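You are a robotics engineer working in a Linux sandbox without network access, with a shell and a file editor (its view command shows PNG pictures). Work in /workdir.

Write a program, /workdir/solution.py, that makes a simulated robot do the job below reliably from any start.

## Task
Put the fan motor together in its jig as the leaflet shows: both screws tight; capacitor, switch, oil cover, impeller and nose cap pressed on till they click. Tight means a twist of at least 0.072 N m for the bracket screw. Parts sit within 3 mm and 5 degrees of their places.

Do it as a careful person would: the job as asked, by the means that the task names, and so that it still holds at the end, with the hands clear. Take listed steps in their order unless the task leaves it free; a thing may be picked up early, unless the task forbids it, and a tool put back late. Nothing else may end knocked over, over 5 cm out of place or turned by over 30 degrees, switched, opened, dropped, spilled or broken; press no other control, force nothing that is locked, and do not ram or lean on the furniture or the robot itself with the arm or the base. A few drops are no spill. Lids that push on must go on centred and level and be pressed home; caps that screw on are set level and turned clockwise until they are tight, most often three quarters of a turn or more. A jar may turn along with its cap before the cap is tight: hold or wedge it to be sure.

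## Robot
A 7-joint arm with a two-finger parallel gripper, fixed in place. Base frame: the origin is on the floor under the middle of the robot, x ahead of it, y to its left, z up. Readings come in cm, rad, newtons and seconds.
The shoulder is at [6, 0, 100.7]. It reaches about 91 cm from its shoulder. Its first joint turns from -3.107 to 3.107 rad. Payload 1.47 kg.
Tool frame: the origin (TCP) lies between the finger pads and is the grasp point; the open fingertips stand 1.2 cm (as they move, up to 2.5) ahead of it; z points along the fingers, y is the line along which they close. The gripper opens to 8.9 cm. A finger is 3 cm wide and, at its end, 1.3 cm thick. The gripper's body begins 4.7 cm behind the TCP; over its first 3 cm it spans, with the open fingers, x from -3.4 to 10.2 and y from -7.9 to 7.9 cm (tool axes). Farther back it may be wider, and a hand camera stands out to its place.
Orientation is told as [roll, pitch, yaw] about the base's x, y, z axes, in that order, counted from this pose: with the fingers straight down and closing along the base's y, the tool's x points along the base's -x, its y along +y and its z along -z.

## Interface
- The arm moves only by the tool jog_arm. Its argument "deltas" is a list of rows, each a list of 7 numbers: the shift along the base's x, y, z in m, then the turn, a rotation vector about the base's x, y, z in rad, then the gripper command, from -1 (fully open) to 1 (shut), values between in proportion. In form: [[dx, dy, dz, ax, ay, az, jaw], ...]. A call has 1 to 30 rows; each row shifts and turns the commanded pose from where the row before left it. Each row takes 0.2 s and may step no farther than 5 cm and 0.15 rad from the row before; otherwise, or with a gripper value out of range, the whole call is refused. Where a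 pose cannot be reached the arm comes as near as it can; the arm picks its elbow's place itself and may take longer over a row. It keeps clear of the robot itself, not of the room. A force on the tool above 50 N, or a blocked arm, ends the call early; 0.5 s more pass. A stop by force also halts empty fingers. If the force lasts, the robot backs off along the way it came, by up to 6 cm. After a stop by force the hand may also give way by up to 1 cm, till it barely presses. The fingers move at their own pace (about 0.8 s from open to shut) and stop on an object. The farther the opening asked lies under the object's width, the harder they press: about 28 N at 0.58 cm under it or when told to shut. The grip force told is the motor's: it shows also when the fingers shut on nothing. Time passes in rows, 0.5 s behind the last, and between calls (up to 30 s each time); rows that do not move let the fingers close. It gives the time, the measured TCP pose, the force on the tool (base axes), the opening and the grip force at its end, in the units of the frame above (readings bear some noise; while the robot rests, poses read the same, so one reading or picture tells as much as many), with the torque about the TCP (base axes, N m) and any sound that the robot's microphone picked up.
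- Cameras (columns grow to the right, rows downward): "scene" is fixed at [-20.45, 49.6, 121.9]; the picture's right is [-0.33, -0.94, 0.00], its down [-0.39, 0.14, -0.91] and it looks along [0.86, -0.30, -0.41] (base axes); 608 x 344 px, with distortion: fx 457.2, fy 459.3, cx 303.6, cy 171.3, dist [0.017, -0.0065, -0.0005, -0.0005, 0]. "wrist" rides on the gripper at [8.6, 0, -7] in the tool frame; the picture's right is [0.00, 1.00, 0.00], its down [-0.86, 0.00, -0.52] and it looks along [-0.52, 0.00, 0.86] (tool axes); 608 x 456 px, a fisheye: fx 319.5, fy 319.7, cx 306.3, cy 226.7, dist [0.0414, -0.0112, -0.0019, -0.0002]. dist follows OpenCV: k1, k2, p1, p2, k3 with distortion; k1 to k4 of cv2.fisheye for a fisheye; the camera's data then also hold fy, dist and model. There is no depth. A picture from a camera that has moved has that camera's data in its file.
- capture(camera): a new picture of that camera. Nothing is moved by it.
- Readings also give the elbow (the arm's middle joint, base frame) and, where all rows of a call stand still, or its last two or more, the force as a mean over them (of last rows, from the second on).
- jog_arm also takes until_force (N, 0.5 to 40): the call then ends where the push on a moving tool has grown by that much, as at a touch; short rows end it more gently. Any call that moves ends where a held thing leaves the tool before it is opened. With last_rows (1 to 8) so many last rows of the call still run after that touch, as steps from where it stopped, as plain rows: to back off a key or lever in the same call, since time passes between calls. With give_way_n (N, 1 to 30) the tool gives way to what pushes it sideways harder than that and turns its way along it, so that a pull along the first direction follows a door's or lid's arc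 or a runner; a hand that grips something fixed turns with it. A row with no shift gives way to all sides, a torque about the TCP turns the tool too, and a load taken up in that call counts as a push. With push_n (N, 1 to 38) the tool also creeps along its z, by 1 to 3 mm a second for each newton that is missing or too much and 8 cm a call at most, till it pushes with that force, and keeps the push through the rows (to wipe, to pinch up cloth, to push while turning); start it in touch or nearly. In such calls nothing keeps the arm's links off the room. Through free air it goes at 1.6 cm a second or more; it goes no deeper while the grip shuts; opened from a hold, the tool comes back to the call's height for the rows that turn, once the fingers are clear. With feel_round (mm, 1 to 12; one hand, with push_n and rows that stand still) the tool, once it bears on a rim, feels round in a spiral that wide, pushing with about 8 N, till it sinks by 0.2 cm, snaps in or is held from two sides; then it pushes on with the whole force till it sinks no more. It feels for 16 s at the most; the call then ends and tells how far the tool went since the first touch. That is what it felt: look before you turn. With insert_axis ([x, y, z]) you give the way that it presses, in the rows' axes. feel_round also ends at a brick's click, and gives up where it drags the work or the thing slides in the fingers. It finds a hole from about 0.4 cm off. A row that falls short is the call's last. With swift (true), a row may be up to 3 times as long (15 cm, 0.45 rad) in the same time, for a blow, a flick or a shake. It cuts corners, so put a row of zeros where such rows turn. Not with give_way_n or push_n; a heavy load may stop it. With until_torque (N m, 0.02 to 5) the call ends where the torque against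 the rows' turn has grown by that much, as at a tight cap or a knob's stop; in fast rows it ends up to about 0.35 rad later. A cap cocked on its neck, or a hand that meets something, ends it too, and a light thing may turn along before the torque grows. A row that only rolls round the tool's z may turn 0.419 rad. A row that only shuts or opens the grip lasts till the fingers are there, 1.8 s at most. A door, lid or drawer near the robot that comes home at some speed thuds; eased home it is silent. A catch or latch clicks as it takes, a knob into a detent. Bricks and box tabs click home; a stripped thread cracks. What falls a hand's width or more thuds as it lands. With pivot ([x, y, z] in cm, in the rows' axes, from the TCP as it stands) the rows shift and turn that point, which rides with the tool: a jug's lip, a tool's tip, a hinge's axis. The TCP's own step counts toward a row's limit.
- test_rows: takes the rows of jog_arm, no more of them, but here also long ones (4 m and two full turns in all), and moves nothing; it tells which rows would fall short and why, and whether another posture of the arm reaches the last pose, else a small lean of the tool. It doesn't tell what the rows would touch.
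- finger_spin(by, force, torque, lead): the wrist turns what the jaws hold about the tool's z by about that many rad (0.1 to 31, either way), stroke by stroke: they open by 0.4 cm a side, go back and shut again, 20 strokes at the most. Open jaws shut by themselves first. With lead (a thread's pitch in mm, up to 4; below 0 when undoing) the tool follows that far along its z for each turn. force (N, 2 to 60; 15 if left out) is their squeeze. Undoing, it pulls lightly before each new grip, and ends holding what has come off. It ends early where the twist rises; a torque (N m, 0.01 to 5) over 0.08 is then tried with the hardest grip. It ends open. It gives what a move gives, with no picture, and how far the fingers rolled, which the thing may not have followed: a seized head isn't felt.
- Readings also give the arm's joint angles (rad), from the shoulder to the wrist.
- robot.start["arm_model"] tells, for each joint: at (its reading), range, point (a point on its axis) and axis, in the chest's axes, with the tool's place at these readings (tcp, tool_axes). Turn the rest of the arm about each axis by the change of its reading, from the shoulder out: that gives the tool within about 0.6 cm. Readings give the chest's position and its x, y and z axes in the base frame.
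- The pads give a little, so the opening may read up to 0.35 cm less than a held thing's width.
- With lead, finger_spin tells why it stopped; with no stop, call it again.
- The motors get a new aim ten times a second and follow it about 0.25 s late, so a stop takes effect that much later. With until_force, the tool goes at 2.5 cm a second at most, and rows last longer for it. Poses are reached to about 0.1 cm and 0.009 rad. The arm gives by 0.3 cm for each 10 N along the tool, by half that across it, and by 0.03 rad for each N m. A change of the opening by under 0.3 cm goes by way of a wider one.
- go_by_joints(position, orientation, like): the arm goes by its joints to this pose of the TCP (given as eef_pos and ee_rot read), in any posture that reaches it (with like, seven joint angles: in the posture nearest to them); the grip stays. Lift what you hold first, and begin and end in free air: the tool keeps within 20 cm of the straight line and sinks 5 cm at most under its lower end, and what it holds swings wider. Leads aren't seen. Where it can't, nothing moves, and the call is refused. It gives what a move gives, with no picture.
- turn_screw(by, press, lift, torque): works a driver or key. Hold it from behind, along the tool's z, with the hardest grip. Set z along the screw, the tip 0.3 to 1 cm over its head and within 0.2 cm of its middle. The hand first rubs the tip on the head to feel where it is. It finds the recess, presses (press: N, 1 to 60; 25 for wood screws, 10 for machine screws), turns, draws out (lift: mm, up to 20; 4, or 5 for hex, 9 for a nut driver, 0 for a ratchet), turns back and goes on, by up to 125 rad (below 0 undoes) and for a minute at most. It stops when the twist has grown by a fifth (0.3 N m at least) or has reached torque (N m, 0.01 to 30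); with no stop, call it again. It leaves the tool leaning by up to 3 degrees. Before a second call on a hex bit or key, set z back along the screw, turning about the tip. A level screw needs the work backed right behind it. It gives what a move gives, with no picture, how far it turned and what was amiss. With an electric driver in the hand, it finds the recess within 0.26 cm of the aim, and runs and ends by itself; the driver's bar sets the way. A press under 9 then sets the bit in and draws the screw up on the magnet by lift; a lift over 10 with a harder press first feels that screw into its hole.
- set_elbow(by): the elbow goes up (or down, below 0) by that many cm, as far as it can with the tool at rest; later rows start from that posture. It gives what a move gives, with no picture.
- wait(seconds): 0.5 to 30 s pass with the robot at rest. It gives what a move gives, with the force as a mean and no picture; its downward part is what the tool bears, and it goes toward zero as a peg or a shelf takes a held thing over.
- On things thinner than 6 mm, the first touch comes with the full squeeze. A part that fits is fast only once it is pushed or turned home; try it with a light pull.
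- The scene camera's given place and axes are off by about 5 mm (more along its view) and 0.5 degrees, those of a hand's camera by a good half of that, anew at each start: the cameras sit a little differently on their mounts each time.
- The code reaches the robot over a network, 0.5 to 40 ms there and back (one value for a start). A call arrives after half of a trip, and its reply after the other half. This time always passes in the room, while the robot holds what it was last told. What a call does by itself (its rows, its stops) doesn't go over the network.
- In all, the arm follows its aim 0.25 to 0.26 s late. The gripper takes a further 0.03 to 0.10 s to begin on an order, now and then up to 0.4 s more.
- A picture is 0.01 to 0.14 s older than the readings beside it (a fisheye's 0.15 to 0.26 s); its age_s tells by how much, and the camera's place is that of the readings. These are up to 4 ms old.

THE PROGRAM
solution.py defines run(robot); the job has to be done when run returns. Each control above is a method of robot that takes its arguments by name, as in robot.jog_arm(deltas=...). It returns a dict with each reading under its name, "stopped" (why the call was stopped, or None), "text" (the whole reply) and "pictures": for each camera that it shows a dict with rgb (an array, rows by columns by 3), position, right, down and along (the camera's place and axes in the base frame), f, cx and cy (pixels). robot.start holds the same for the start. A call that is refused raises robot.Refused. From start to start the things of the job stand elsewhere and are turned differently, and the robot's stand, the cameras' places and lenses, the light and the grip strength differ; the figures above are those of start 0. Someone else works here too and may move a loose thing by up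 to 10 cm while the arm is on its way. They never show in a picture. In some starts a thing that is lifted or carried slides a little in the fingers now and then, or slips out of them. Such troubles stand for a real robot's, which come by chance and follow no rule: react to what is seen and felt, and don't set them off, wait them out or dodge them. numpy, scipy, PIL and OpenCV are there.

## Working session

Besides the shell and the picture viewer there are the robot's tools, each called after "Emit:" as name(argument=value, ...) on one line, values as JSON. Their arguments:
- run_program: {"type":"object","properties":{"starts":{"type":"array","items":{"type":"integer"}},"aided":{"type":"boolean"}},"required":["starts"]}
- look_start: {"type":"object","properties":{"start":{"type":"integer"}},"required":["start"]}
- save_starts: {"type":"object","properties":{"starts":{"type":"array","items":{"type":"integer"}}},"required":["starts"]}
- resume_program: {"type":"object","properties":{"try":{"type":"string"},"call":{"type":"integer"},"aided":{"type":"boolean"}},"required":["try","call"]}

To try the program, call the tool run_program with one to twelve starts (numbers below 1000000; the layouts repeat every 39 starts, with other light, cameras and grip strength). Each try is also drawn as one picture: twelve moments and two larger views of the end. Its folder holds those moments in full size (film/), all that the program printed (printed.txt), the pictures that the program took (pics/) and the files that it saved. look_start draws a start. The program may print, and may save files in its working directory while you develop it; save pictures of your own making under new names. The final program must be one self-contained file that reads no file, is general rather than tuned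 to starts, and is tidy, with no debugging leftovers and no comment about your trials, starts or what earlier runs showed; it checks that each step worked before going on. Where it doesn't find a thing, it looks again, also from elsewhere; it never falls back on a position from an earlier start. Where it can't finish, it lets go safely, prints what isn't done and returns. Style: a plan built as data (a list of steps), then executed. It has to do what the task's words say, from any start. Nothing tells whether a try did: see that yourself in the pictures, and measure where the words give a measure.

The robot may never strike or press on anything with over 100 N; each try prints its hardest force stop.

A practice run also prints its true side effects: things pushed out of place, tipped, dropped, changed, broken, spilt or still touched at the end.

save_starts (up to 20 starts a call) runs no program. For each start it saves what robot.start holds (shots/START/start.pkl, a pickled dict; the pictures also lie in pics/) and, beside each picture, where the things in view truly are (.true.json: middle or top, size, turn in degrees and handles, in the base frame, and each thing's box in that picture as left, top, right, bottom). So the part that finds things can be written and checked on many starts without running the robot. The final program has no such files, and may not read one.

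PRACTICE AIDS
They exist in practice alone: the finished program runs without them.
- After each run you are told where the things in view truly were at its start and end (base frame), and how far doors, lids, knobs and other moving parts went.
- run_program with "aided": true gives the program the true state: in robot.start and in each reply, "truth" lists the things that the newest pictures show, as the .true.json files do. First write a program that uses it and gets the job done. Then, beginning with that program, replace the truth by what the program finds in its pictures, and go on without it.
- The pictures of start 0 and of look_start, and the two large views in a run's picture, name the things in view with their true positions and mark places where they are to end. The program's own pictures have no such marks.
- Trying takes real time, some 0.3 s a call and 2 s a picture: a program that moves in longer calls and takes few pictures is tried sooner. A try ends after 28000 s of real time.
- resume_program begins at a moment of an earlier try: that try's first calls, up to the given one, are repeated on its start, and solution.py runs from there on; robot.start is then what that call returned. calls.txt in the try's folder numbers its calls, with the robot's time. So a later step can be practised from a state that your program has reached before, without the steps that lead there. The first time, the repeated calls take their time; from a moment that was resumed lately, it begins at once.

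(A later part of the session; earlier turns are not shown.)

```bash
cd /workdir && cat src/55_find.py src/60_grips.py
```

```text
# ---------------------------------------------------------------- finding things

def colour_volume(kind, views, known, bench, area):
    """How much the views agree on a kind's colours in the cells over an area (u0, u1, v0, v1) of the bench."""
    cell = np.array([0.2, 0.2, max(0.25, (min(2 * kind.size, 9) + 2.5) / 16)])
    corner = np.array([area[0], area[2], cell[2] / 2])
    coarse = np.ceil([(area[1] - area[0]) / 0.8, (area[3] - area[2]) / 0.8]).astype(int)
    sheet = lattice(np.arange(coarse[0]) * 0.8 + 0.3, np.arange(coarse[1]) * 0.8 + 0.3, [0]).reshape(*coarse, 3) + corner
    total = np.zeros((16, 4 * coarse[0], 4 * coarse[1], 2), np.float32)
    for view in views:
        unexplained = view.clear.copy()
        for thing in known:
            shape = thing.kind.shape
            details = shape if thing.kind.colours else Shape(rods=[*shape.rods, *[(*b[:3], b[4], b[4]) for b in shape.bores]])
            view.blot(unexplained, thing.pose, details.pieces, 3)
        own = sum(view.colours[name] for name in kind.colours)
        weight = unexplained * (0.35 + 0.65 * (own + view.colours["bench"]).clip(0, 1))
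        if "grey" in kind.colours or kind is SCREW:
            weight *= 1 - 0.7 * view.beyond
        image = np.dstack([own * weight, weight + 0.15 * (view.clear - unexplained)])
        for level, layer in enumerate(total):
            points = apply(bench, sheet + EZ * level * cell[2])
            near = cv2.resize((30 / norm(points - view.eye)).astype(np.float32) ** 2, None, fx=4, fy=4)
            layer += view.sample(image, cv2.resize(view.project(points).astype(np.float32), None, fx=4, fy=4)) * near[..., None]
    volume = np.pad(np.moveaxis(total[..., 0] / (total[..., 1] + 0.15), 0, 2) ** 2, 1)
    return volume, pose(-corner / cell + 1.5, np.diag(1 / cell)) @ inverse(bench)


def likely_poses(kind, volume, to_cells, ground, chance, count, usual):
    """Poses in which a thing fills a coloured blob of the volume, resting in its usual way or in any way."""
    inside, outside = kind.probes

    def values(poses, points):
        index = apply((to_cells @ poses).astype(np.float32), points).astype(np.int32)
        return volume[tuple(index[..., i].clip(0, volume.shape[i] - 1) for i in range(3))].mean(1)

    def judged(axes, places):
        poses = pose(places - axes @ kind.middle, axes)
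        poses[:, 2, 3] -= ground.headroom(poses, inside * 0.9 + kind.middle * 0.1) - 0.04 * kind.size
        return poses, (values(poses, inside) - 0.8 * values(poses, outside)) * ground.before_leaflet(apply(poses, kind.middle))

    draws = 2500 if usual else 6000
    weights = volume.ravel() ** 3
    cells = np.flatnonzero(weights >= 1e-3 * weights.max())
    weights = weights[cells].astype(float) + 1e-12
    cells = np.transpose(np.unravel_index(chance.choice(cells, draws, p=weights / weights.sum()), volume.shape))
    rests = np.array([shortest_turn(down, -EZ) for down in kind.downs[:1 if usual else None]])
    leans = chance.normal(0, 0.4, (draws, 3)) * (chance.random((draws, 1)) < 0.25 * (not usual))
    axes = turn(np.outer(chance.uniform(0, 2 * np.pi, draws), EZ) + leans) @ rests[chance.integers(len(rests), size=draws)]
    offsets = (axes @ (chance.choice(inside, draws) - kind.middle)[..., None])[..., 0]
    poses, scores = judged(axes, apply(inverse(to_cells), cells + 0.5) - offsets * chance.random((draws, 1)) ** 0.3)
    for spread, keep in ((1, 60), (0.7, 40), (0.5, 30), (0.3, 20), (0.2, 20)):
        best = distinct(kind, poses, scores, keep)
        poses, scores, brood = poses[best], scores[best], np.repeat(poses[best], 24, 0)
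        twists = chance.normal(0, 0.25 * spread, (len(brood), 3))
        twists[::1 if usual else 2, :2] = 0
        shifts = chance.normal(0, spread * (0.15 + 0.08 * kind.size), (len(brood), 3))
        young, their = judged(turn(twists) @ brood[:, :3, :3], apply(brood, kind.middle) + shifts)
        poses, scores = np.r_[poses, young], np.r_[scores, their]
    best = distinct(kind, poses, scores, count)
    return poses[best][scores[best] > 0.4 * scores.max()]


def distinct(kind, poses, scores, count):
    """The best poses that differ from each other, and only a few from any one place."""
    middles, left, chosen = apply(poses, kind.middle), scores.copy(), []
    crowd = np.zeros(len(poses))
    while len(chosen) < count and left.max() > -1:
        best = left.argmax()
        chosen.append(best)
        away = norm(middles - middles[best])
        alike = np.abs(poses[:, :3, 2] @ poses[best, :3, 2]) > 0.93
        if kind.folds:
            alike &= np.abs(poses[:, :3, 0] @ poses[best, :3, 0]) > 0.93
        crowd += away < kind.size
        left[(alike & (away < 0.3 + 0.25 * kind.size)) | (crowd >= max(3, count / 4))] = -9
    return np.array(chosen)


def colour_match(thing, views, others):
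    """How well the views show a thing's colours on it, and other colours round it."""
    kind, others = thing.kind, [other for other in others if other is not thing]
    inside, outside = kind.probes
    spots = np.r_[inside[:70] * 0.9 + kind.middle * 0.1, outside, np.reshape([spot for spot, _ in kind.marks], (-1, 3))]
    group = np.r_[[0] * 70, [1] * len(outside), 2 + np.arange(len(kind.marks))].astype(int)
    total, count = np.zeros(group.max() + 1), np.full(group.max() + 1, 1e-3)
    for view in views:
        eye = apply(inverse(thing.pose), view.eye)
        free = ~kind.shape.hides(spots + 2 * kind.size * unit(spots - eye), eye)
        shown = view.unhidden(apply(thing.pose, spots), others)
        shown = shown[free[shown] | (group[shown] != 1)]
        if len(shown):
            pixels = view.project(apply(thing.pose, spots[shown]))[None]
            own = sum(view.sample(view.colours[name], pixels)[0] for name in kind.colours)
            marked = [view.sample(view.colours[name], pixels)[0] for _, name in kind.marks]
            counts = view.sample(view.clear, pixels)[0]
            np.add.at(total, group[shown], np.choose(group[shown], [own, own, *marked]) * counts)
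            np.add.at(count, group[shown], counts)
    doubt = np.r_[0, 0, [0.5] * len(kind.marks)]
    body, around, *marks = (total + 0.5 * doubt) / (count + doubt)
    return (0.6 * body + 0.4 * np.mean(marks or body)) * (1 - 0.8 * around)


def best_views(thing, views, count=6):
    """The nearest views that have the thing in the picture."""
    showing = [v for v in views if v.sample(v.clear, v.project(thing.middle)[None, None])[0, 0] > 0.9]
    return sorted(showing, key=lambda view: norm(view.eye - thing.middle))[:count]


def rested(thing, ground):
    """The thing's pose made exact if it lies flat on a level face, else None."""
    kind, down = thing.kind, -thing.pose[2, :3]
    spins = np.arange(0, 360, 360 // kind.folds) * DEG if kind.folds else [np.arctan2(down[0], -down[1])]
    downs = [turn(EZ * spin) @ unit(d) for d in kind.downs for spin in spins]
    downs += [-d for d in downs if kind.reversible]
    nearest = max(downs, key=lambda d: d @ down)
    if nearest @ down < np.cos(0.06 + 0.12 / kind.size):
        return None
    flat = nudged(thing.pose, np.r_[0, 0, 0, turn_between(np.eye(3), shortest_turn(thing.pose[:3, :3] @ nearest, -EZ))],
                  thing.middle)
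    lowest = apply(flat, kind.shape.skin(0.1))[:, 2].min()
    level = TABLE + ground.height_at(thing.middle)
    level = min((TABLE, level), key=lambda z: abs(z - lowest))
    return shifted(flat, EZ * (level - lowest)) if abs(level - lowest) < 0.3 else None


def settle(thing, views, others, ground, reaches=(3, 2, 2, 1.5, 1, 1), level=False):
    """Fits a loose thing to the views, flat on its support where they allow it. Returns how well it fits."""
    views, others = best_views(thing, views), [other for other in others if other is not thing]
    share = fit([thing], views, others, (0.5, 0.5, 0.3, 0, 0, 0.3) if level else (0.5, 0.5, 0.3, 0.25, 0.25, 0.3), reaches)
    flat = Thing(thing.name, thing.kind, rested(thing, ground))
    if flat.pose is not None:
        flat_share = fit([flat], views, others, (0.5, 0.5, 0, 0, 0, 0.3), (1.5, 1, 1))
        if flat_share > 0.9 * share:
            thing.pose, share = flat.pose, max(flat_share, share) + 0.04
    kind = thing.kind
    sunk = ground.headroom(thing.pose, kind.probes[0] * 0.7 + kind.middle * 0.3)
    odd = kind.downs[0] == UPRIGHT and not kind.reversible and thing.pose[2, 2] < -0.5
    possible = -0.3 < sunk < 0.4 + 0.3 * kind.size and ground.before_leaflet(thing.middle)
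    return share * colour_match(thing, views, others) * (1 if possible else 0.4) * (1 - 0.15 * odd)


def find(name, kind, views, known, ground, area, chance):
    """The candidates for a thing in an area of the bench, the best first, with how well they fit."""
    volume, to_cells = colour_volume(kind, views, known, ground.bench, area)
    found = []
    for usual, count in ((True, 3), (False, 5)):
        for place in likely_poses(kind, volume, to_cells, ground, chance, count * (2 if kind is SCREW else 1), usual):
            variants = [0 * EZ]
            if kind.folds == 1:
                variants.append(np.pi * EZ)
            elif not kind.reversible and not (usual and kind.downs[0] == UPRIGHT):
                variants.append(np.pi * EY)
            if kind is SWITCH:
                variants += [np.pi / 2 * EY, -np.pi / 2 * EY]
            for variant in variants:
                thing = Thing(name, kind, place @ pose(kind.middle, turn(variant)) @ pose(-kind.middle))
                found.append((settle(thing, views, known, ground, level=usual), thing))
    return sorted(found, key=lambda entry: -entry[0])


# ---------------------------------------------------------------- choosing grips

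@dataclass(eq=False)
class Faces:
    """Two opposite faces by which a part can be held. They lie along the y of a frame, a width apart,
    and reach so far along its x and its z."""
    frame: np.ndarray
    width: float
    reach: tuple
    cost: float = 0.0


def sides(width, low, high, half=0.0, yaw=0, x=0.0, cost=0.0):
    return Faces(pose((x, 0, (low + high) / 2), yaw=yaw * DEG), width, (half, (high - low) / 2), cost)


def ends(height, reach, cost=1.0):
    return [Faces(pose(EZ * height / 2, turn(way * DEG * EX)), height, reach, cost) for way in (90, -90)]


FACES = {
    FOOT: [sides(1.18, 2.3, 5.5, 0, yaw, x, 0.6 * abs(np.cos(yaw * DEG))) for x in (-4, 4) for yaw in range(0, 360, 30)],
    CAPACITOR: [sides(3.36, 0.8, 3.05, 0.6, 90), sides(1.42, 0.8, 3.05, 1.55), *ends(3.17, (0.7, 0))],
    SWITCH: [sides(2.0, 0.8, 2.55, 0.65, 90), sides(1.5, 0.8, 2.55, 0.9), *ends(3.17, (0.5, 0))],
    PLAIN_BUSH: [sides(1.74, 0.05, 1.55), *ends(1.6, (0.6, 0.6))],
    STATOR: [sides(5.58, 0.55, 3.0, 0, yaw, cost=abs(yaw) / 150) for yaw in range(-45, 46, 15)],
    ROTOR: [sides(0.98, 4.0, 7.25), sides(0.58, 7.5, 10.5, cost=0.5), sides(2.7, 1.7, 3.75)],
    SPACER: [sides(1.6, 0.05, 0.97), *ends(1.02, (0.55, 0.55))],
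    TOP_BRACKET: [sides(3.0, 0.6, 1.28, 4.8)],
    SCREW: [sides(0.88, 1.65, 1.97), *ends(1.99, (0.15, 0.15))],
    FLANGED_BUSH: [sides(2.5, 0.95, 1.66), *ends(1.71, (0.6, 0.6))],
    OIL_COVER: [sides(3.2, 0.05, 1.17), *ends(1.22, (1.1, 1.1))],
    IMPELLER: [sides(3.2, 1.2, 2.13, 0, yaw) for yaw in range(0, 120, 15)],
    NOSE_CAP: [sides(2.22, 0.05, 1.15)],
}


class Grips:
    """The tool poses, in a part's axes, that hold it by two faces. Each comes from one of a ring of ways."""

    def __init__(self, kind, faces):
        self.width, tip, frame, (half, rise) = faces.width, fingertip(faces.width), faces.frame, faces.reach
        self.endwise = abs(frame[2, 1]) > 0.5
        count = 1 if self.endwise and not kind.folds else 48
        self.ways = frame @ pose(axes=aimed(0.0, np.arange(count) * 7.5 * DEG)) @ pose(-tip * EZ)
        patch = lattice(*[span(-r, r, 0.15 if min(half, rise) > 0.2 else 0.04) for r in (half, 0, rise)])
        patch, skin = (apply(inverse(self.ways), p).astype(np.float32) for p in (apply(frame, patch), kind.shape.skin(0.2)))
        aside = np.array([0, 0.4, 0.8, 1.05, 1.28, *np.arange(1.7, max(half, rise) + 1.2, 0.6)])
        aside = np.unique(np.r_[aside, -aside])
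        across = np.abs(skin[:, None, :, 0] - aside[:, None])
        wider = (across < 1.65) & (np.abs(np.abs(skin[:, None, :, 1]) - faces.width / 2 - 2.5) < 2.46)
        deepest = np.minimum(np.where(wider, skin[:, None, :, 2], 99).min(2) - tip - 0.08,
                             np.where(across < 4, skin[:, None, :, 2], 99).min(2) + 4)
        way, column, bite = lattice(range(count), range(len(aside)), np.arange(-10, 12)).T
        shift = np.c_[aside[column], 0 * bite, 0.15 * bite].astype(np.float32)
        x, behind = patch[way, :, 0] - shift[:, :1], tip + shift[:, 2:] - patch[way, :, 2]
        within = np.minimum(1.5 - np.abs(x), np.minimum(behind, 3.2 - behind))
        covered = (within > 0.02) / ((within > 0.02).sum(1, keepdims=True) + 1e-9)
        middle = [(covered * c).sum(1) for c in (x, behind)]
        length = np.sqrt(12 * sum((covered * (c - m[:, None]) ** 2).sum(1) for c, m in zip((x, behind), middle)))
        weight_at = apply(inverse(self.ways), kind.middle)[way] - shift
        lever = np.hypot(weight_at[:, 0] - middle[0], tip - weight_at[:, 2] - middle[1])
        secure = within.max(1)
        kept = (secure > 0.14) & (length > 0.2) & (behind.min(1) < 0.5) & (shift[:, 2] < deepest[way, column])
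        self.way, self.poses = way[kept], self.ways[way[kept]] @ pose(shift[kept])
        self.cost = (0.2 / secure[kept].clip(0, 0.7) + 0.35 / length[kept] + 0.12 * lever[kept]
                     + 0.1 * np.abs(shift[kept, 0]) + faces.cost)


@cache
def grips_of(kind):
    return [Grips(kind, faces) for faces in FACES[kind]]


@dataclass(frozen=True)
class Fit:
    """How the open hand fits round a part: each finger's gap, the margin kept, and how far the hand
    stands off the part's middle, so that one finger draws the part in."""
    gap: float
    margin: float
    cost: float
    aside: float = 0.0

    def opening(self, width):
        return round(min(WIDE_OPEN, width + 2 * (self.gap + abs(self.aside))), 2)

    @cache
    def swept(self, width):
        """Points that the hand passes as it comes along the tool's z and closes: tips, palm and fingers."""
        apart = fingers(self.opening(width)).skin(0.5)
        points = np.r_[apart, fingers(width).skin(0.5), apart[::2] - 2.5 * EZ]
        if self.aside:
            points = np.r_[points, fingers(round(width + self.gap + abs(self.aside), 2)).skin(0.5)]
        tips = points[points[:, 2] > fingertip(self.opening(width)) - 0.2]
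        return [p + self.aside * EY for p in (tips, PALM.skin(1.3), points)]


FITS = [Fit(0.2, 0.1, 1.0), Fit(0.35, 0.2, 0.4), Fit(0.6, 0.4, 0.0)]
DRAWING_FITS = [Fit(0.3, 0.1, 1.2 + 0.4 * abs(aside), aside) for aside in (-0.8, 0.8, -1.5, 1.5)]


class Site:
    """A pose of a part among its neighbours, where it is to be taken or let go."""

    def __init__(self, kind, place, relief, chain, fits=FITS):
        if not kind.folds:
            level = cross(EZ, place[:3, 2])
            side = unit(level if norm(level) > 0.1 else cross(place[:3, 2], relief.bench[:3, 0]))
            place = pose(place[:3, 3], np.c_[cross(side, place[:3, 2]), side, place[:3, 2]])
        self.poses = place @ pose(yaw=np.arange(0, 360, 360 / (kind.folds or 24)) * DEG)
        self.kind, self.relief, self.chain, self.fits, self.reach, self.tried = kind, relief, chain, fits, {}, {}

    def reach_costs(self, grips):
        """For each way and each of the part's like poses: how awkward it is for the arm."""
        if grips not in self.reach:
            tools = self.poses @ grips.ways[:, None]
            lean = np.arccos((-tools[..., 2, 2]).clip(-1, 1))
            steepest = 98 if self.poses[0, 2, 3] > TABLE + 5 else 68
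            fair = (lean < steepest * DEG) & (np.abs(tools[..., 2, 1]) < 0.75) & (tools[..., 2, 0] > -0.8)
            costs = np.full(lean.shape, np.inf)
            if fair.any():
                outward = unit((self.poses[0, :3, 3] - self.chain.shoulder) * (1, 1, 0))
                backed = np.outer(4 * (-tools[fair][:, :3, 2] @ outward).clip(0), outward)
                joints, strain = self.chain.strains(shifted(tools[fair], 2 * EZ + backed))
                free = self.relief.headroom(np.eye(4), self.chain.link_points(joints), 0.8) > 0.5
                costs[fair] = np.where(free, 0.7 * lean[fair] ** 2 + 0.6 * tools[fair][:, 2, 1] ** 2 + strain, np.inf)
            self.reach[grips] = costs
        return self.reach[grips]

    def best(self, grips, index):
        """For some of the grips: the least cost here, with the like pose and the fit that give it."""
        known = self.tried.setdefault(grips, np.full((len(grips.cost), 3), np.nan))
        new = index[np.isnan(known[index, 0])]
        reach = self.reach_costs(grips)[grips.way[new]]
        costs, fits = np.full(reach.shape, np.inf), np.zeros(reach.shape)
        for number, fit in enumerate(self.fits):
            roomier = 0 < number < len(FITS)
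            rows, columns = np.nonzero(np.isfinite(costs) if roomier else np.isfinite(reach) & np.isinf(costs))
            tools = self.poses[columns] @ grips.poses[new[rows]]
            tips, palm, swept = fit.swept(grips.width)
            for points, margin, above in ((tips, fit.margin, 0.1), (palm, 2 * fit.margin, 0.3), (swept, fit.margin, 0.1)):
                free = self.relief.headroom(tools, points, margin) > above
                rows, columns, tools = rows[free], columns[free], tools[free]
            if fit.aside:
                drawn = shifted(self.poses[columns], fit.aside * tools[:, :3, 1])
                free = (self.relief.headroom(drawn, self.kind.shape.skin(0.5)) > -0.1) & (np.abs(tools[:, 2, 1]) < 0.05)
                rows, columns = rows[free], columns[free]
            costs[rows, columns], fits[rows, columns] = reach[rows, columns] + fit.cost, number
        which = costs.argmin(1)
        known[new] = np.c_[costs.min(1), which, fits[np.arange(len(new)), which]]
        return known[index].T


@dataclass
class Transfer:
    """A grip that serves at two sites, with the part's poses and the hand's fits there."""
    cost: float = np.inf
    grips: Grips = None
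    index: int = 0
    poses: tuple = ()
    fits: tuple = ()

    @property
    def grip(self):
        return self.grips.poses[self.index]


def best_transfer(kind, start, end, bound=np.inf, shunned=()):
    """The cheapest grip that takes a part from one site to another. Grips like the shunned ones cost more."""
    found = Transfer(bound)
    for grips in grips_of(kind):
        if grips.cost.min() > found.cost:
            continue
        extra = grips.cost + sum(0.6 * (norm(turn_between(grips.poses, old)) < 0.1) for old in shunned)
        least = extra + sum(site.reach_costs(grips).min(1)[grips.way] for site in (start, end))
        order, batch = np.argsort(least), 600 // len(start.poses)
        for row in range(0, len(order), batch):
            index = order[row:row + batch]
            index = index[least[index] < found.cost]
            if not len(index):
                break
            index = index[np.isfinite(start.best(grips, index)[0])]
            both = [site.best(grips, index) for site in (start, end)]
            total = extra[index] + both[0][0] + both[1][0]
            if len(index) and total.min() < found.cost:
                i = total.argmin()
                found = Transfer(total[i], grips, index[i], [s.poses[int(e[1, i])] for s, e in zip((start, end), both)],
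                                 [s.fits[int(e[2, i])] for s, e in zip((start, end), both)])
    return found if found.grips else Transfer()


def spare_sites(kind, relief, chain, avoided=(), rests=None):
    """Lists of sites, each on a free stretch of the bench near the jig, for the ways in which a part can lie."""
    if rests is None:
        rests = [shortest_turn(down, -EZ) for down in kind.downs[:3 if kind is CAPACITOR else 2]]
        rests = [shortest_turn(kind.downs[2], -EZ)] if kind is SCREW else rests
    spots = apply(relief.bench, lattice(np.arange(-24, 25), np.arange(BENCH_FRONT + 4, 18), [0]))
    room = cv2.distanceTransform((relief.heights < 0.1).astype(np.uint8), cv2.DIST_L2, 3) * relief.CELL
    room = room[relief.cells(apply(relief.back, spots))] - 0.7 * kind.size
    merit = room.clip(None, 4) - 0.04 * norm(spots - relief.bench[:3, 3]) - 0.3 * (norm((spots - chain.shoulder)[:, :2]) - 58).clip(0)
    merit -= sum(0.5 * (14 - norm((spots - point)[:, :2])).clip(0) for point in avoided)
    for _ in range(3):
        spot, sites = spots[merit.argmax()], []
        for rest in rests:
            around = 1 if abs(rest[2, 2]) > 0.99 and not kind.folds else 12
            for place in pose(axes=rest, yaw=np.arange(around) * 30 * DEG + heading(relief.bench)):
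                place = shifted(place, spot - place[:3, :3] @ kind.middle)
                place = shifted(place, EZ * (TABLE - apply(place, kind.shape.skin(0.1))[:, 2].min()))
                if relief.headroom(place, kind.shape.skin(0.3), 0.6) > -0.1:
                    sites.append(Site(kind, place, relief, chain))
        merit[norm(spots - spot) < 6] = -99
        yield sites


def plan_transfer(kind, start, seat, shunned=()):
    """The next transfer that brings a part nearer to its seat, and whether it ends there."""
    detour = 1.0
    best, direct = best_transfer(kind, start, seat, shunned=shunned), True
    total = best.cost
    for sites in spare_sites(kind, start.relief, start.chain):
        if total < 3.5 + 2 * min(grips.cost.min() for grips in grips_of(kind)):
            break
        for site in sites:
            there = best_transfer(kind, start, site, total - detour - 1, shunned)
            onward = best_transfer(kind, site, seat, total - detour - there.cost) if there.grips else there
            if onward.grips:
                best, direct, total = there, False, there.cost + onward.cost + detour
        if best.grips:
            break
    return best, direct
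```

```bash
cd /workdir && cat src/70_cell.py src/90_plan.py dev/tail.py
```

```text
# ---------------------------------------------------------------- looking and getting about

# Views of the whole bench: the spot in the jig's axes, the distance, and the hand's bearing and tilt in degrees.
SURVEY = [((u, v), 28, 90, 20) for u, v in ((-21, -2), (-7, -2), (7, -2), (21, -2), (21, 15), (7, 15), (-7, 15), (-21, 15))]
SURVEY += [((3, 3), 25, 180, 0), ((14, 5), 25, 0, 10), ((3, 3), 25, 90, 50)]
WHOLE_BENCH = (-33, 32.5, -14, 28)
SURE = 0.3
WIDE_BERTH = 1.2


class Cell:
    """What is known of the bench and of the things on it."""

    def __init__(self, robot):
        self.arm, self.chance = Arm(robot), np.random.default_rng(0)
        self.mount, self.green, self.room = np.eye(4), None, None
        self.things, self.fitted, self.reliefs = {}, [], {}
        self.seen = []                          # the views of the last close look
        self.held, self.hold = None, None       # the thing in the hand, and its pose in the tool's axes

    @property
    def bench(self):
        return self.room.bench

    @property
    def loose(self):
        return [t for t in self.things.values() if t.name in LOOSE and t not in self.fitted and t is not self.held]

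    def others(self, *without):
        return [t for t in self.things.values() if t not in without and t is not self.held]

    def relief(self, *without):
        """The heights of all that is known, but for some things and the one in the hand."""
        things = self.others(*without)
        key = id(self.room), b"".join(thing.pose.tobytes() for thing in things)
        if key not in self.reliefs:
            self.reliefs = {**dict(list(self.reliefs.items())[-3:]), key: self.room.adding(things)}
        return self.reliefs[key]

    # ---- getting about

    def clear(self, tools, joints, margin):
        """Which of the arm's poses keep a margin from everything? With a wide one, an empty hand also
        clears whatever may have been moved into its way."""
        points, relief = hand_points(round(self.arm.opening, 1))[::2], self.relief()
        if self.held:
            points = np.r_[points, apply(self.hold, self.held.kind.shape.skin(0.5))]
        free = relief.headroom(tools, points, margin) > margin
        free &= relief.headroom(np.eye(4), self.arm.chain.link_points(joints), 0.4) > 0.3
        if margin >= WIDE_BERTH and not self.held:
            tallest = max([apply(t.pose, t.kind.shape.skin(0.5))[:, 2].max() for t in self.loose] + [TABLE])
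            floor = tallest + 0.7 if "rotor" in self.things else TABLE + 12
            free &= apply(tools, points[::4])[..., 2].min(1) > floor
        return free

    def lifts(self, tool, joints, margin):
        """Free poses that a straight move from a pose reaches, upward, inward and more upright: (cost, pose, joints)."""
        lean = turn_between(np.eye(3), shortest_turn(tool[:3, 2], -EZ))
        rightings = [0, 0.25, 0.5] if norm(lean) > 0.4 and joints[5] > 0.6 else [0]
        rise, pull, right = lattice([0, 1.5, 3.5, 6, 9, 13, 18, 24], [0, 2.5, 7], rightings).T
        inward = unit((apply(self.bench, (-2, -12, 0)) - tool[:3, 3]) * (1, 1, 0))
        tools = pose(tool[:3, 3] + np.outer(rise, EZ) + np.outer(pull, inward), turn(np.outer(right, lean)) @ tool[:3, :3])
        angles, fair = self.arm.chain.solve(tools, joints)
        angles[0], fair[0] = joints, True
        fair &= (np.abs(angles - joints).max(1) < 1.2) & self.clear(tools, angles, margin)
        for i in np.flatnonzero(fair & (pull + right > 0)):
            shares = fractions(rise[i] + pull[i] + 10 * right[i], 0.7)
            fair[i] = self.clear(between(tool, tools[i], shares), joints + np.outer(shares, angles[i] - joints), 0.1).all()
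        return [(rise[i] + 1.5 * pull[i] + 16 * right[i], tools[i], angles[i]) for i in np.flatnonzero(fair)]

    def swing_is_clear(self, start, end, margin):
        joints = np.linspace(start, end, 3 + int(np.abs(end - start).max() / 0.04))
        tools = self.arm.chain.forward(joints)[0]
        return self.clear(tools[::4], joints[::4], margin).all() and self.clear(tools, joints, margin).all()

    def route(self, start, goal, margin=WIDE_BERTH):
        """The lowest way between two poses of the arm: where it leaves the one, and comes down to the other."""
        ways = sorted(product(self.lifts(*start, margin), self.lifts(*goal, margin)), key=lambda way: way[0][0] + way[1][0])
        return next(((up, down) for up, down in ways[:150] if self.swing_is_clear(up[2], down[2], margin)), None)

    def next_leg(self, goal):
        """The first leg of a way to a goal, direct or by a place high over the bench, and whether it is the last."""
        here = self.arm.aim, self.arm.joints
        hubs = self.bench @ pose([(-2, -6, 22), (-8, -12, 30)], aimed(90 * DEG, 0.0))
        for margin in (WIDE_BERTH, 0.6):
            if leg := self.route(here, goal, margin):
                return leg, margin, True
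            for hub in zip(hubs, self.arm.chain.solve(hubs)[0]):
                if self.route(hub, goal, margin) and (leg := self.route(here, hub, margin)):
                    return leg, margin, False
        raise Trouble("there is no free way to a pose")

    def travel(self, goal):
        """Goes to a pose, over all that stands between."""
        arm = self.arm
        (joints,), (reached,) = arm.chain.solve(goal[None])
        for _ in range(5 * reached):
            ((rise, up, _), (_, down, angles)), margin, last = self.next_leg((goal, joints))
            if rise:
                arm.jog(up, 2.0)
            if self.swing_is_clear(arm.joints, angles, margin - 0.4):
                arm.swing(down, angles)
                if last and not np.allclose(goal, arm.aim) and arm.jog(goal, 0.5, until_force=6):
                    raise Trouble("the hand met something on its way down")
                if last:
                    return
        raise Trouble("a pose is out of reach")

    # ---- looking

    def view(self):
        view = View(self.arm.picture(), self.arm.tool, self.arm.opening, self.mount)
        if self.green is not None:
            view.paint(self.bench, self.green, self.room.leaflet)
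        return view

    def look_at(self, point, distance, manner=None, unlike=(), without=()):
        """A view of a point: in a manner (bearing, tilt), or else aslant and unlike some other views."""
        bearing, tilt, further = lattice(np.arange(24) * 15 * DEG, np.arange(-25, 66, 15) * DEG, [1, 1.15, 1.35, 1.6]).T
        axes = aimed(bearing + heading(self.bench), tilt)
        rays = axes @ LENS[:3, :3] @ unit([0, -0.2, 1])
        tools = pose(point - rays * (distance * further)[:, None] - axes @ LENS[:3, 3], axes)
        if manner:
            costs = np.abs(wrap(bearing - manner[0] * DEG)) + 2 * np.abs(tilt - manner[1] * DEG)
        else:
            sight = point + 0.3 * EZ - rays[:, None] * np.arange(0.6, 14, 0.3)[:, None]
            costs = 1.5 * np.abs(np.arccos(-rays[:, 2]) - 30 * DEG) + 0.3 * np.abs(tilt)
            costs += 2 * (self.relief(*without).headroom(np.eye(4), sight, 0.3) < 0)
            costs += sum(5 * (rays @ unit(point - view.eye) - 0.72).clip(0) for view in unlike)
        joints, strain = self.arm.chain.strains(tools)
        costs += 3 * (further - 1) + 0.08 * np.abs(joints - self.arm.joints).max(1) + 0.4 * strain
        order = np.argsort(costs)[:np.isfinite(costs).sum()]
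        for i in order[self.clear(tools[order], joints[order], 1.6)][:5]:
            if self.route((self.arm.aim, self.arm.joints), (tools[i], joints[i])) or i != order[0]:
                self.travel(tools[i])
                return self.view()
        raise Trouble("a spot cannot be looked at")

    def look_round(self, point, distance, count=2, without=()):
        views = []
        for _ in range(count):
            views.append(self.look_at(point, distance, unlike=views, without=without))
        return views

    def survey(self, turned=0):
        return [self.look_at(apply(self.bench, (*spot, 0)), distance, (bearing + turned, tilt))
                for spot, distance, bearing, tilt in SURVEY]

    def learn_bench(self):
        """Finds the bench, its fixtures and the leaflet, and the hand camera's true place. Returns the views."""
        shoulder, leaflet = self.arm.chain.shoulder, (25, 0, 0)
        bench, _ = find_bench([View(self.arm.picture("scene"))], np.zeros(2), 85, 1.0, np.arange(0, 360, 3) * DEG)
        self.room, views = Relief.of_room(bench, shoulder, leaflet, doubt=1), []
        for half, looks in ((8, lambda: [self.look_at(apply(self.bench, (2, 0, 0)), 36, (90, 20))]), (2, self.survey)):
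            views += looks()
            yaws = heading(bench) + np.arange(-6, 7) * half * 0.2 * DEG
            bench, match = find_bench(views, bench[:2, 3], half, 0.4, yaws)
            if match < 1:
                raise Trouble("the jig is not to be seen")
            self.room = Relief.of_room(bench, shoulder, leaflet, doubt=1.5)
        fixtures = [Thing(name, kind, bench @ pose((*place, 0))) for name, (kind, place) in FIXTURES.items()]
        for fixture in fixtures:
            fit([fixture], views, fixtures, (1, 1, 0, 0, 0, 0.1), (8, 6, 6, 4, 4, 3))
        for _ in range(5):
            before, self.mount = self.mount, calibrate(fixtures, views, fixtures, self.mount, (4, 3, 2, 2, 1.5, 1))
            if np.abs(self.mount - before).max() < 0.01:
                break
        self.things, bench = {fixture.name: fixture for fixture in fixtures}, fixtures[0].pose
        self.green = bench_green(views, bench)
        self.room = Relief.of_room(bench, shoulder, find_leaflet(views, bench, self.green))
        for view in views:
            view.paint(bench, self.green, self.room.leaflet)
        return views

    # ---- finding

    def ground(self, thing=None):
        """What loose things may rest on."""
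        firm = [t for t in self.others(thing) if t.name in FIXTURES or t.kind is SCREWDRIVER or t in self.fitted]
        return Relief(self.bench, self.room.leaflet).adding(firm)

    def area_round(self, point, radius):
        u, v, _ = apply(inverse(self.bench), point)
        return u - radius, u + radius, v - radius, v + radius

    def candidates(self, name, views, area):
        """Where a thing may be: the best fit at each of several places, the best first."""
        old, places = self.things.get(name), []
        for score, thing in find(name, LOOSE[name], views, self.others(old), self.ground(old), area, self.chance):
            if all(norm(thing.middle - other.middle) > 1.5 for _, other in places):
                places.append((score, thing))
        return places

    def take_stock(self, views):
        """Finds the loose things: first those that are plain to see, then the rest by a closer look."""
        for name in LOOSE:
            found = self.candidates(name, views, WHOLE_BENCH)
            best, rival = [*(score for score, _ in found), 0, 0][:2]
            if best > (0.36 if LOOSE[name] is SCREW else min(SURE, max(0.13, 2 * rival))):
                self.things[name] = found[0][1]
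        for name in LOOSE:
            if name not in self.things:
                self.search(name, views, WHOLE_BENCH)

    def examine(self, thing):
        """Looks closely where a thing is thought to be, and fits it anew. Tells whether it is there."""
        known = self.things.get(thing.name)
        views = self.look_round(thing.middle, 17 + 0.6 * thing.kind.size, without=[known])
        same = Thing(thing.name, thing.kind, thing.pose)
        found = [(1.03 * settle(same, views, self.others(known), self.ground(known)), same)]
        found += self.candidates(thing.name, views, self.area_round(thing.middle, thing.kind.size + 2.5))
        score, best = max(found, key=first)
        if score < (0.5 if thing.kind is SCREWDRIVER else 0.8) * SURE:
            return False
        self.things.setdefault(thing.name, thing).pose = best.pose
        self.seen = views
        return True

    def search(self, name, views, area):
        """Examines the places in an area where a thing may be, till it is found."""
        return any(self.examine(thing) for _, thing in self.candidates(name, views, area)[:4])

    def locate(self, name):
        """Makes sure of where a thing is; if it has gone, looks round its place, then all over the bench."""
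        thing = self.things.get(name)
        if thing and (self.examine(thing) or self.search(name, self.look_round(thing.middle * (1, 1, 0) + TABLE * EZ, 28, 3),
                                                         self.area_round(thing.middle, 16))):
            return thing
        for turned in (-45, 45):
            if self.search(name, self.survey(turned), WHOLE_BENCH):
                return self.things[name]
        raise Trouble(f"the {name} is not to be found")

    def gone(self, thing, views):
        """Do the views show that a thing is not where it was?"""
        spots = apply(thing.pose, thing.kind.probes[0])
        views = [view for view in best_views(thing, views) if norm(view.eye - thing.middle) < 36
                 and len(view.unhidden(spots, self.others(thing))) > 0.5 * len(spots)]
        return bool(views) and colour_match(thing, views, self.others(thing)) < 0.13


# ---------------------------------------------------------------- the plan

PLAN = [
    Step("foot bracket", "jig", (0, 0, 0), 0.6),
    Step("switch", "foot bracket", (0, 4.6, 0.6), 0.7, finish="click", snug=0.95, straddle=0.9),
    Step("capacitor", "foot bracket", (0, -4.5, 0.6), 0.7, finish="click", snug=0.95),
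    Step("plain bush", "foot bracket", (0, 0, 0.4), 0.8),
    Step("stator", "foot bracket", (0, 0, 1.35), 3.8),
    Step("rotor", "plain bush", (0, 0, 0.45), 4.4),
    Step("spacer", "rotor", (0, 0, 4.3), 6.8, drop=0.7, shaft=2.2),
    Step("top bracket", "foot bracket", (0, 0, 5.1), 6.0, shaft=4.6),
    Step("first screw", "top bracket", (-4, 0, 5.3), 1.15, finish="tighten"),
    Step("second screw", "top bracket", (4, 0, 5.3), 1.15, finish="tighten"),
    Step("flanged bush", "top bracket", (0, 0, 5.55), 5.5, shaft=1.6),
    Step("oil cover", "rotor", (0, 0, 6.45), 4.6, shaft=0, finish="click", snug=1.0, straddle=1.4),
    Step("impeller", "rotor", (0, 0, 7.8), 3.3, shaft=0, finish="click", snug=2.0, straddle=1.0),
    Step("nose cap", "rotor", (0, 0, 10.0), 1.1, shaft=0, finish="click", snug=0.6),
]


def run(robot):
    assembly, left = Assembly(robot), list(PLAN)
    try:
        assembly.cell.take_stock(assembly.cell.learn_bench())
        while left:
            assembly.carry_out(left[0])
            print(f"{left.pop(0).part}: done")
    except Trouble as trouble:
        print(f"Stopped: {trouble}. Not done: {', '.join(step.part for step in left)}.")
    assembly.stand_clear()


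# ======== dev logging (not part of the final program)
import pickle as _pk, time as _tm, traceback as _tb, os as _os
np.set_printoptions(suppress=True,precision=2,linewidth=200)
_TN={'foot bracket':'motor foot bracket','stator':'wound stator','spacer':'shaft spacer','top bracket':'motor top bracket','first screw':'bracket screw','second screw':'bracket screw','impeller':'fan impeller','capacitor':'run capacitor','switch':'speed switch','screwdriver':'green cross screwdriver'}
_G={'n':0,'calls':0,'truth':[],'cell':None,'t0':_tm.time()}
_print=print
def _L(*a): _print('  [%d]'%_G['calls'],*a,flush=True,file=open('log.txt','a'))
def print(*a,**k):
    _L('##',*a)
    if not str(a[0]).endswith(': done'): _print(*a,**k)
def _wrapm(cls,name,after=None,before=None):
    f=getattr(cls,name)
    def g(self,*a,**k):
        if before: before(self,*a,**k)
        r=f(self,*a,**k)
        if after: after(self,r,*a,**k)
        return r
    setattr(cls,name,g)
def _loc(p): return apply(inverse(_G['cell'].bench),p).round(2)
def _err(th,P=None):
    P=th.pose if P is None else P; sk=th.kind.shape.skin(.1); c=apply(P,(sk.min(0)+sk.max(0))/2); T=[t for t in _G['truth'] if t['name']==_TN.get(th.name,th.name)]
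    own='tilt %.1f'%(np.arccos(P[2,2].clip(-1,1))/DEG)
    if not T: return own
    t=min(T,key=lambda t:norm(t['centre']-c)); return own+' truth-est %s tilt %s'%((np.array(t['centre'])-c).round(2),t['tilt'])
class _Rb:
    def __init__(s,r): s.r=r; s.start=r.start; s.Refused=r.Refused
    def __getattr__(s,n):
        def f(**k):
            try: x=getattr(s.r,n)(**k); _G['calls']+=1
            except s.r.Refused as e: _L('REFUSED',n,e,_G['cell'].arm.joints.round(2),_G['cell'].arm.tool[:3,3],{a:np.round(b,2) for a,b in k.items() if a!='deltas'}); raise
            if n=='capture': _G['truth']=x.get('truth',[])
            else:
                h=[l for l in x['text'].splitlines() if l.startswith('heard')]
                if h: _L(h)
                if x['stopped'] and 'asked' not in x['stopped']: _L('STOP',n,x['stopped'])
            return x
        return f
def _snap(tag):
    c=_G['cell']; _pk.dump(dict(mount=c.mount,green=c.green,bench=c.bench,leaflet=c.room.leaflet,things={n:t.pose for n,t in c.things.items()},fitted=[t.name for t in c.fitted],calls=_G['calls'],start={k:v for k,v in _G['start'].items() if k!='pictures'}),open(f'state_{tag}.pkl','wb'))
_pic=Arm.picture
def _picture(self,camera='wrist'):
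    p=_pic(self,camera); _G['n']+=1; c=_G['cell']
    ok,buf=cv2.imencode('.png',p['rgb'])
    _pk.dump(dict(picture={**p,'rgb':buf},tool=self.tool,opening=self.opening,truth=_G['truth'],calls=_G['calls'],things={n:t.pose for n,t in c.things.items()},held=c.held and c.held.name,hold=c.hold,fitted=[t.name for t in c.fitted]),open('v%03d.pkl'%_G['n'],'wb')); return p
Arm.picture=_picture
_wrapm(Cell,'__init__',lambda s,r,*a: _G.update(cell=s))
_wrapm(Cell,'take_stock',lambda s,r,*a:(_L('stock',[n for n in LOOSE if n not in s.things],np.round(s.room.leaflet,2),'%.0fs'%(_tm.time()-_G['t0'])),_snap('stock')))
_settle=settle
def settle(*a,**k):
    r=_settle(*a,**k); _G['best']=max(_G.get('best',0),r); return r
_wrapm(Cell,'examine',lambda s,r,t:_L('examine',t.name,'v%d'%_G['n'],r,'%.2f'%_G['best'],_loc(s.things.get(t.name,t).middle),_err(s.things.get(t.name,t))),lambda s,t:_G.update(best=0))
_wrapm(Cell,'gone',lambda s,r,t,v: r and _L('GONE',t.name,'v%d'%_G['n']))
def _tl(T): return round(float(np.copysign(np.arccos(-T[2,2].clip(-1,1)),T[2,0])/DEG))
_wrapm(Hands,'pick',None,lambda s,t,tr:_L('pick',t.name,'cost %.1f w %.2f'%(tr.cost,tr.grips.width),'tilts',[_tl(p@tr.grip) for p in tr.poses],'gaps',tr.fits[0].gap,tr.fits[0].aside,tr.fits[1].gap,'to',_loc(tr.poses[1][:3,3])))
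_fit=fit
def fit(*a,**k):
    r=_fit(*a,**k); _G.setdefault('shares',[]).append(r); return r
def _hold(s,r,*a):
    c=s.cell; d=c.hold@inverse(_G['hold']); T=s.arm.tool; m=c.held.kind.middle
    _L('hold v%d w %.2f'%(_G['n'],s.arm.opening),r,'steady %.2f slid %.2f swung %.2f'%(_G['shares'][0],max(_G['shares'][1:7]),max(_G['shares'][7:])),'moved',(apply(c.hold,m)-apply(_G['hold'],m)).round(2),(turn_between(np.eye(4),d)/DEG).round(1),_err(c.held,T@c.hold))
_wrapm(Hands,'check_hold',_hold,lambda s,*a:(_L('last look %.2f'%_G['shares'][-1]) if a else 0,_G.update(hold=s.cell.hold,shares=[])))
_jog=Arm.jog
def _jog2(s,goal,*a,**k):
    r=_jog(s,goal,*a,**k)
    if 'end' in _G and k.get('until_force') and r:
        P=s.tool@s.cell_.hold if s.cell_.held else s.tool; _G['touch'].append('%s F%s'%(((P[:3,3]-_G['end'][:3,3])).round(2),np.round(s.reply['wrist_force']).astype(int)))
    if k.get('until_torque'): _G.setdefault('tq',[]).append('%s(z%.2f w%.2f)'%('*%d'%(90-norm(turn_between(s.tool,goal))/DEG) if r else '-',s.tool[2,3]-goal[2,3],s.opening))
    return r
Arm.jog=_jog2
_lower=Hands.lower
def _lower2(s,path,step):
    _G.update(end=path[-1],touch=[]); s.arm.cell_=s.cell
    try: r=_lower(s,path,step); return r
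    finally: t=_G['touch']; _G.pop('end'); _L('lower',len(t),'touches',' | '.join(t if len(t)<7 else t[:3]+t[-3:]),'-> %.2f'%s.height_over(path[-1]))
Hands.lower=_lower2
_wrapm(Hands,'tighten',lambda s,r,t:_L('tighten',r,' '.join(_G.pop('tq',[]))))
_wrapm(Hands,'feel',lambda s,r,g,o:_G.setdefault('tq',[]).append('%s%.2f'%(('L',r) if o>1 else ('H',r+.6))))
_wrapm(Hands,'push',lambda s,r,f,d:_L('push',f,'%.2f -> sank %.2f'%(d,r)))
_wrapm(Hands,'press',lambda s,r,*a:_L('press',r))
_cm=colour_match
def colour_match(*a):
    r=_cm(*a); _G.setdefault('cm',[]).append(r*_G.get('shares',[0])[-1]); return r
_wrapm(Assembly,'inspect',lambda s,r,st:_L('inspect v%d'%_G['n'],st.part,r if r is None else round(r,2),'score %.2f'%max(_G['cm']),(inverse(s.seat(st))@s.cell.things[st.part].pose)[:3,3].round(2),_err(s.cell.things[st.part]),'foot',_loc(s.cell.things['foot bracket'].pose[:3,3])[:2]),lambda s,st:_G.update(cm=[]))
_wrapm(Assembly,'carry_out',lambda s,r,st:(_snap(st.part.replace(' ','_')),_L('%.0fs'%(_tm.time()-_G['t0']))))
_run=run
def run(robot):
    _G['start']=robot.start
    cfg=eval(open('/workdir/tmp/resume.txt').read()) if _os.path.exists('/workdir/tmp/resume.txt') else None
    if cfg and robot.start['time']>1:
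        S=_pk.load(open(cfg,'rb')); robot.start.update({k:S['start'][k] for k in ('arm_model',)}); _G['calls']=S['calls']
        def learn(c):
            c.mount,c.green=S['mount'],S['green']; c.room=Relief.of_room(S['bench'],c.arm.chain.shoulder,S['leaflet']); K={**LOOSE,**{n:k for n,(k,_) in FIXTURES.items()}}
            c.things={n:Thing(n,K[n],p) for n,p in S['things'].items()}; c.fitted=[c.things[n] for n in S['fitted']]; c.arm.grip(c.arm.opening)
        Cell.learn_bench=learn; Cell.take_stock=lambda c,v:None; PLAN[:]=[s for s in PLAN if s.part not in S['fitted']]
    try: _run(_Rb(robot))
    except Exception: print(_tb.format_exc(limit=-5))
```

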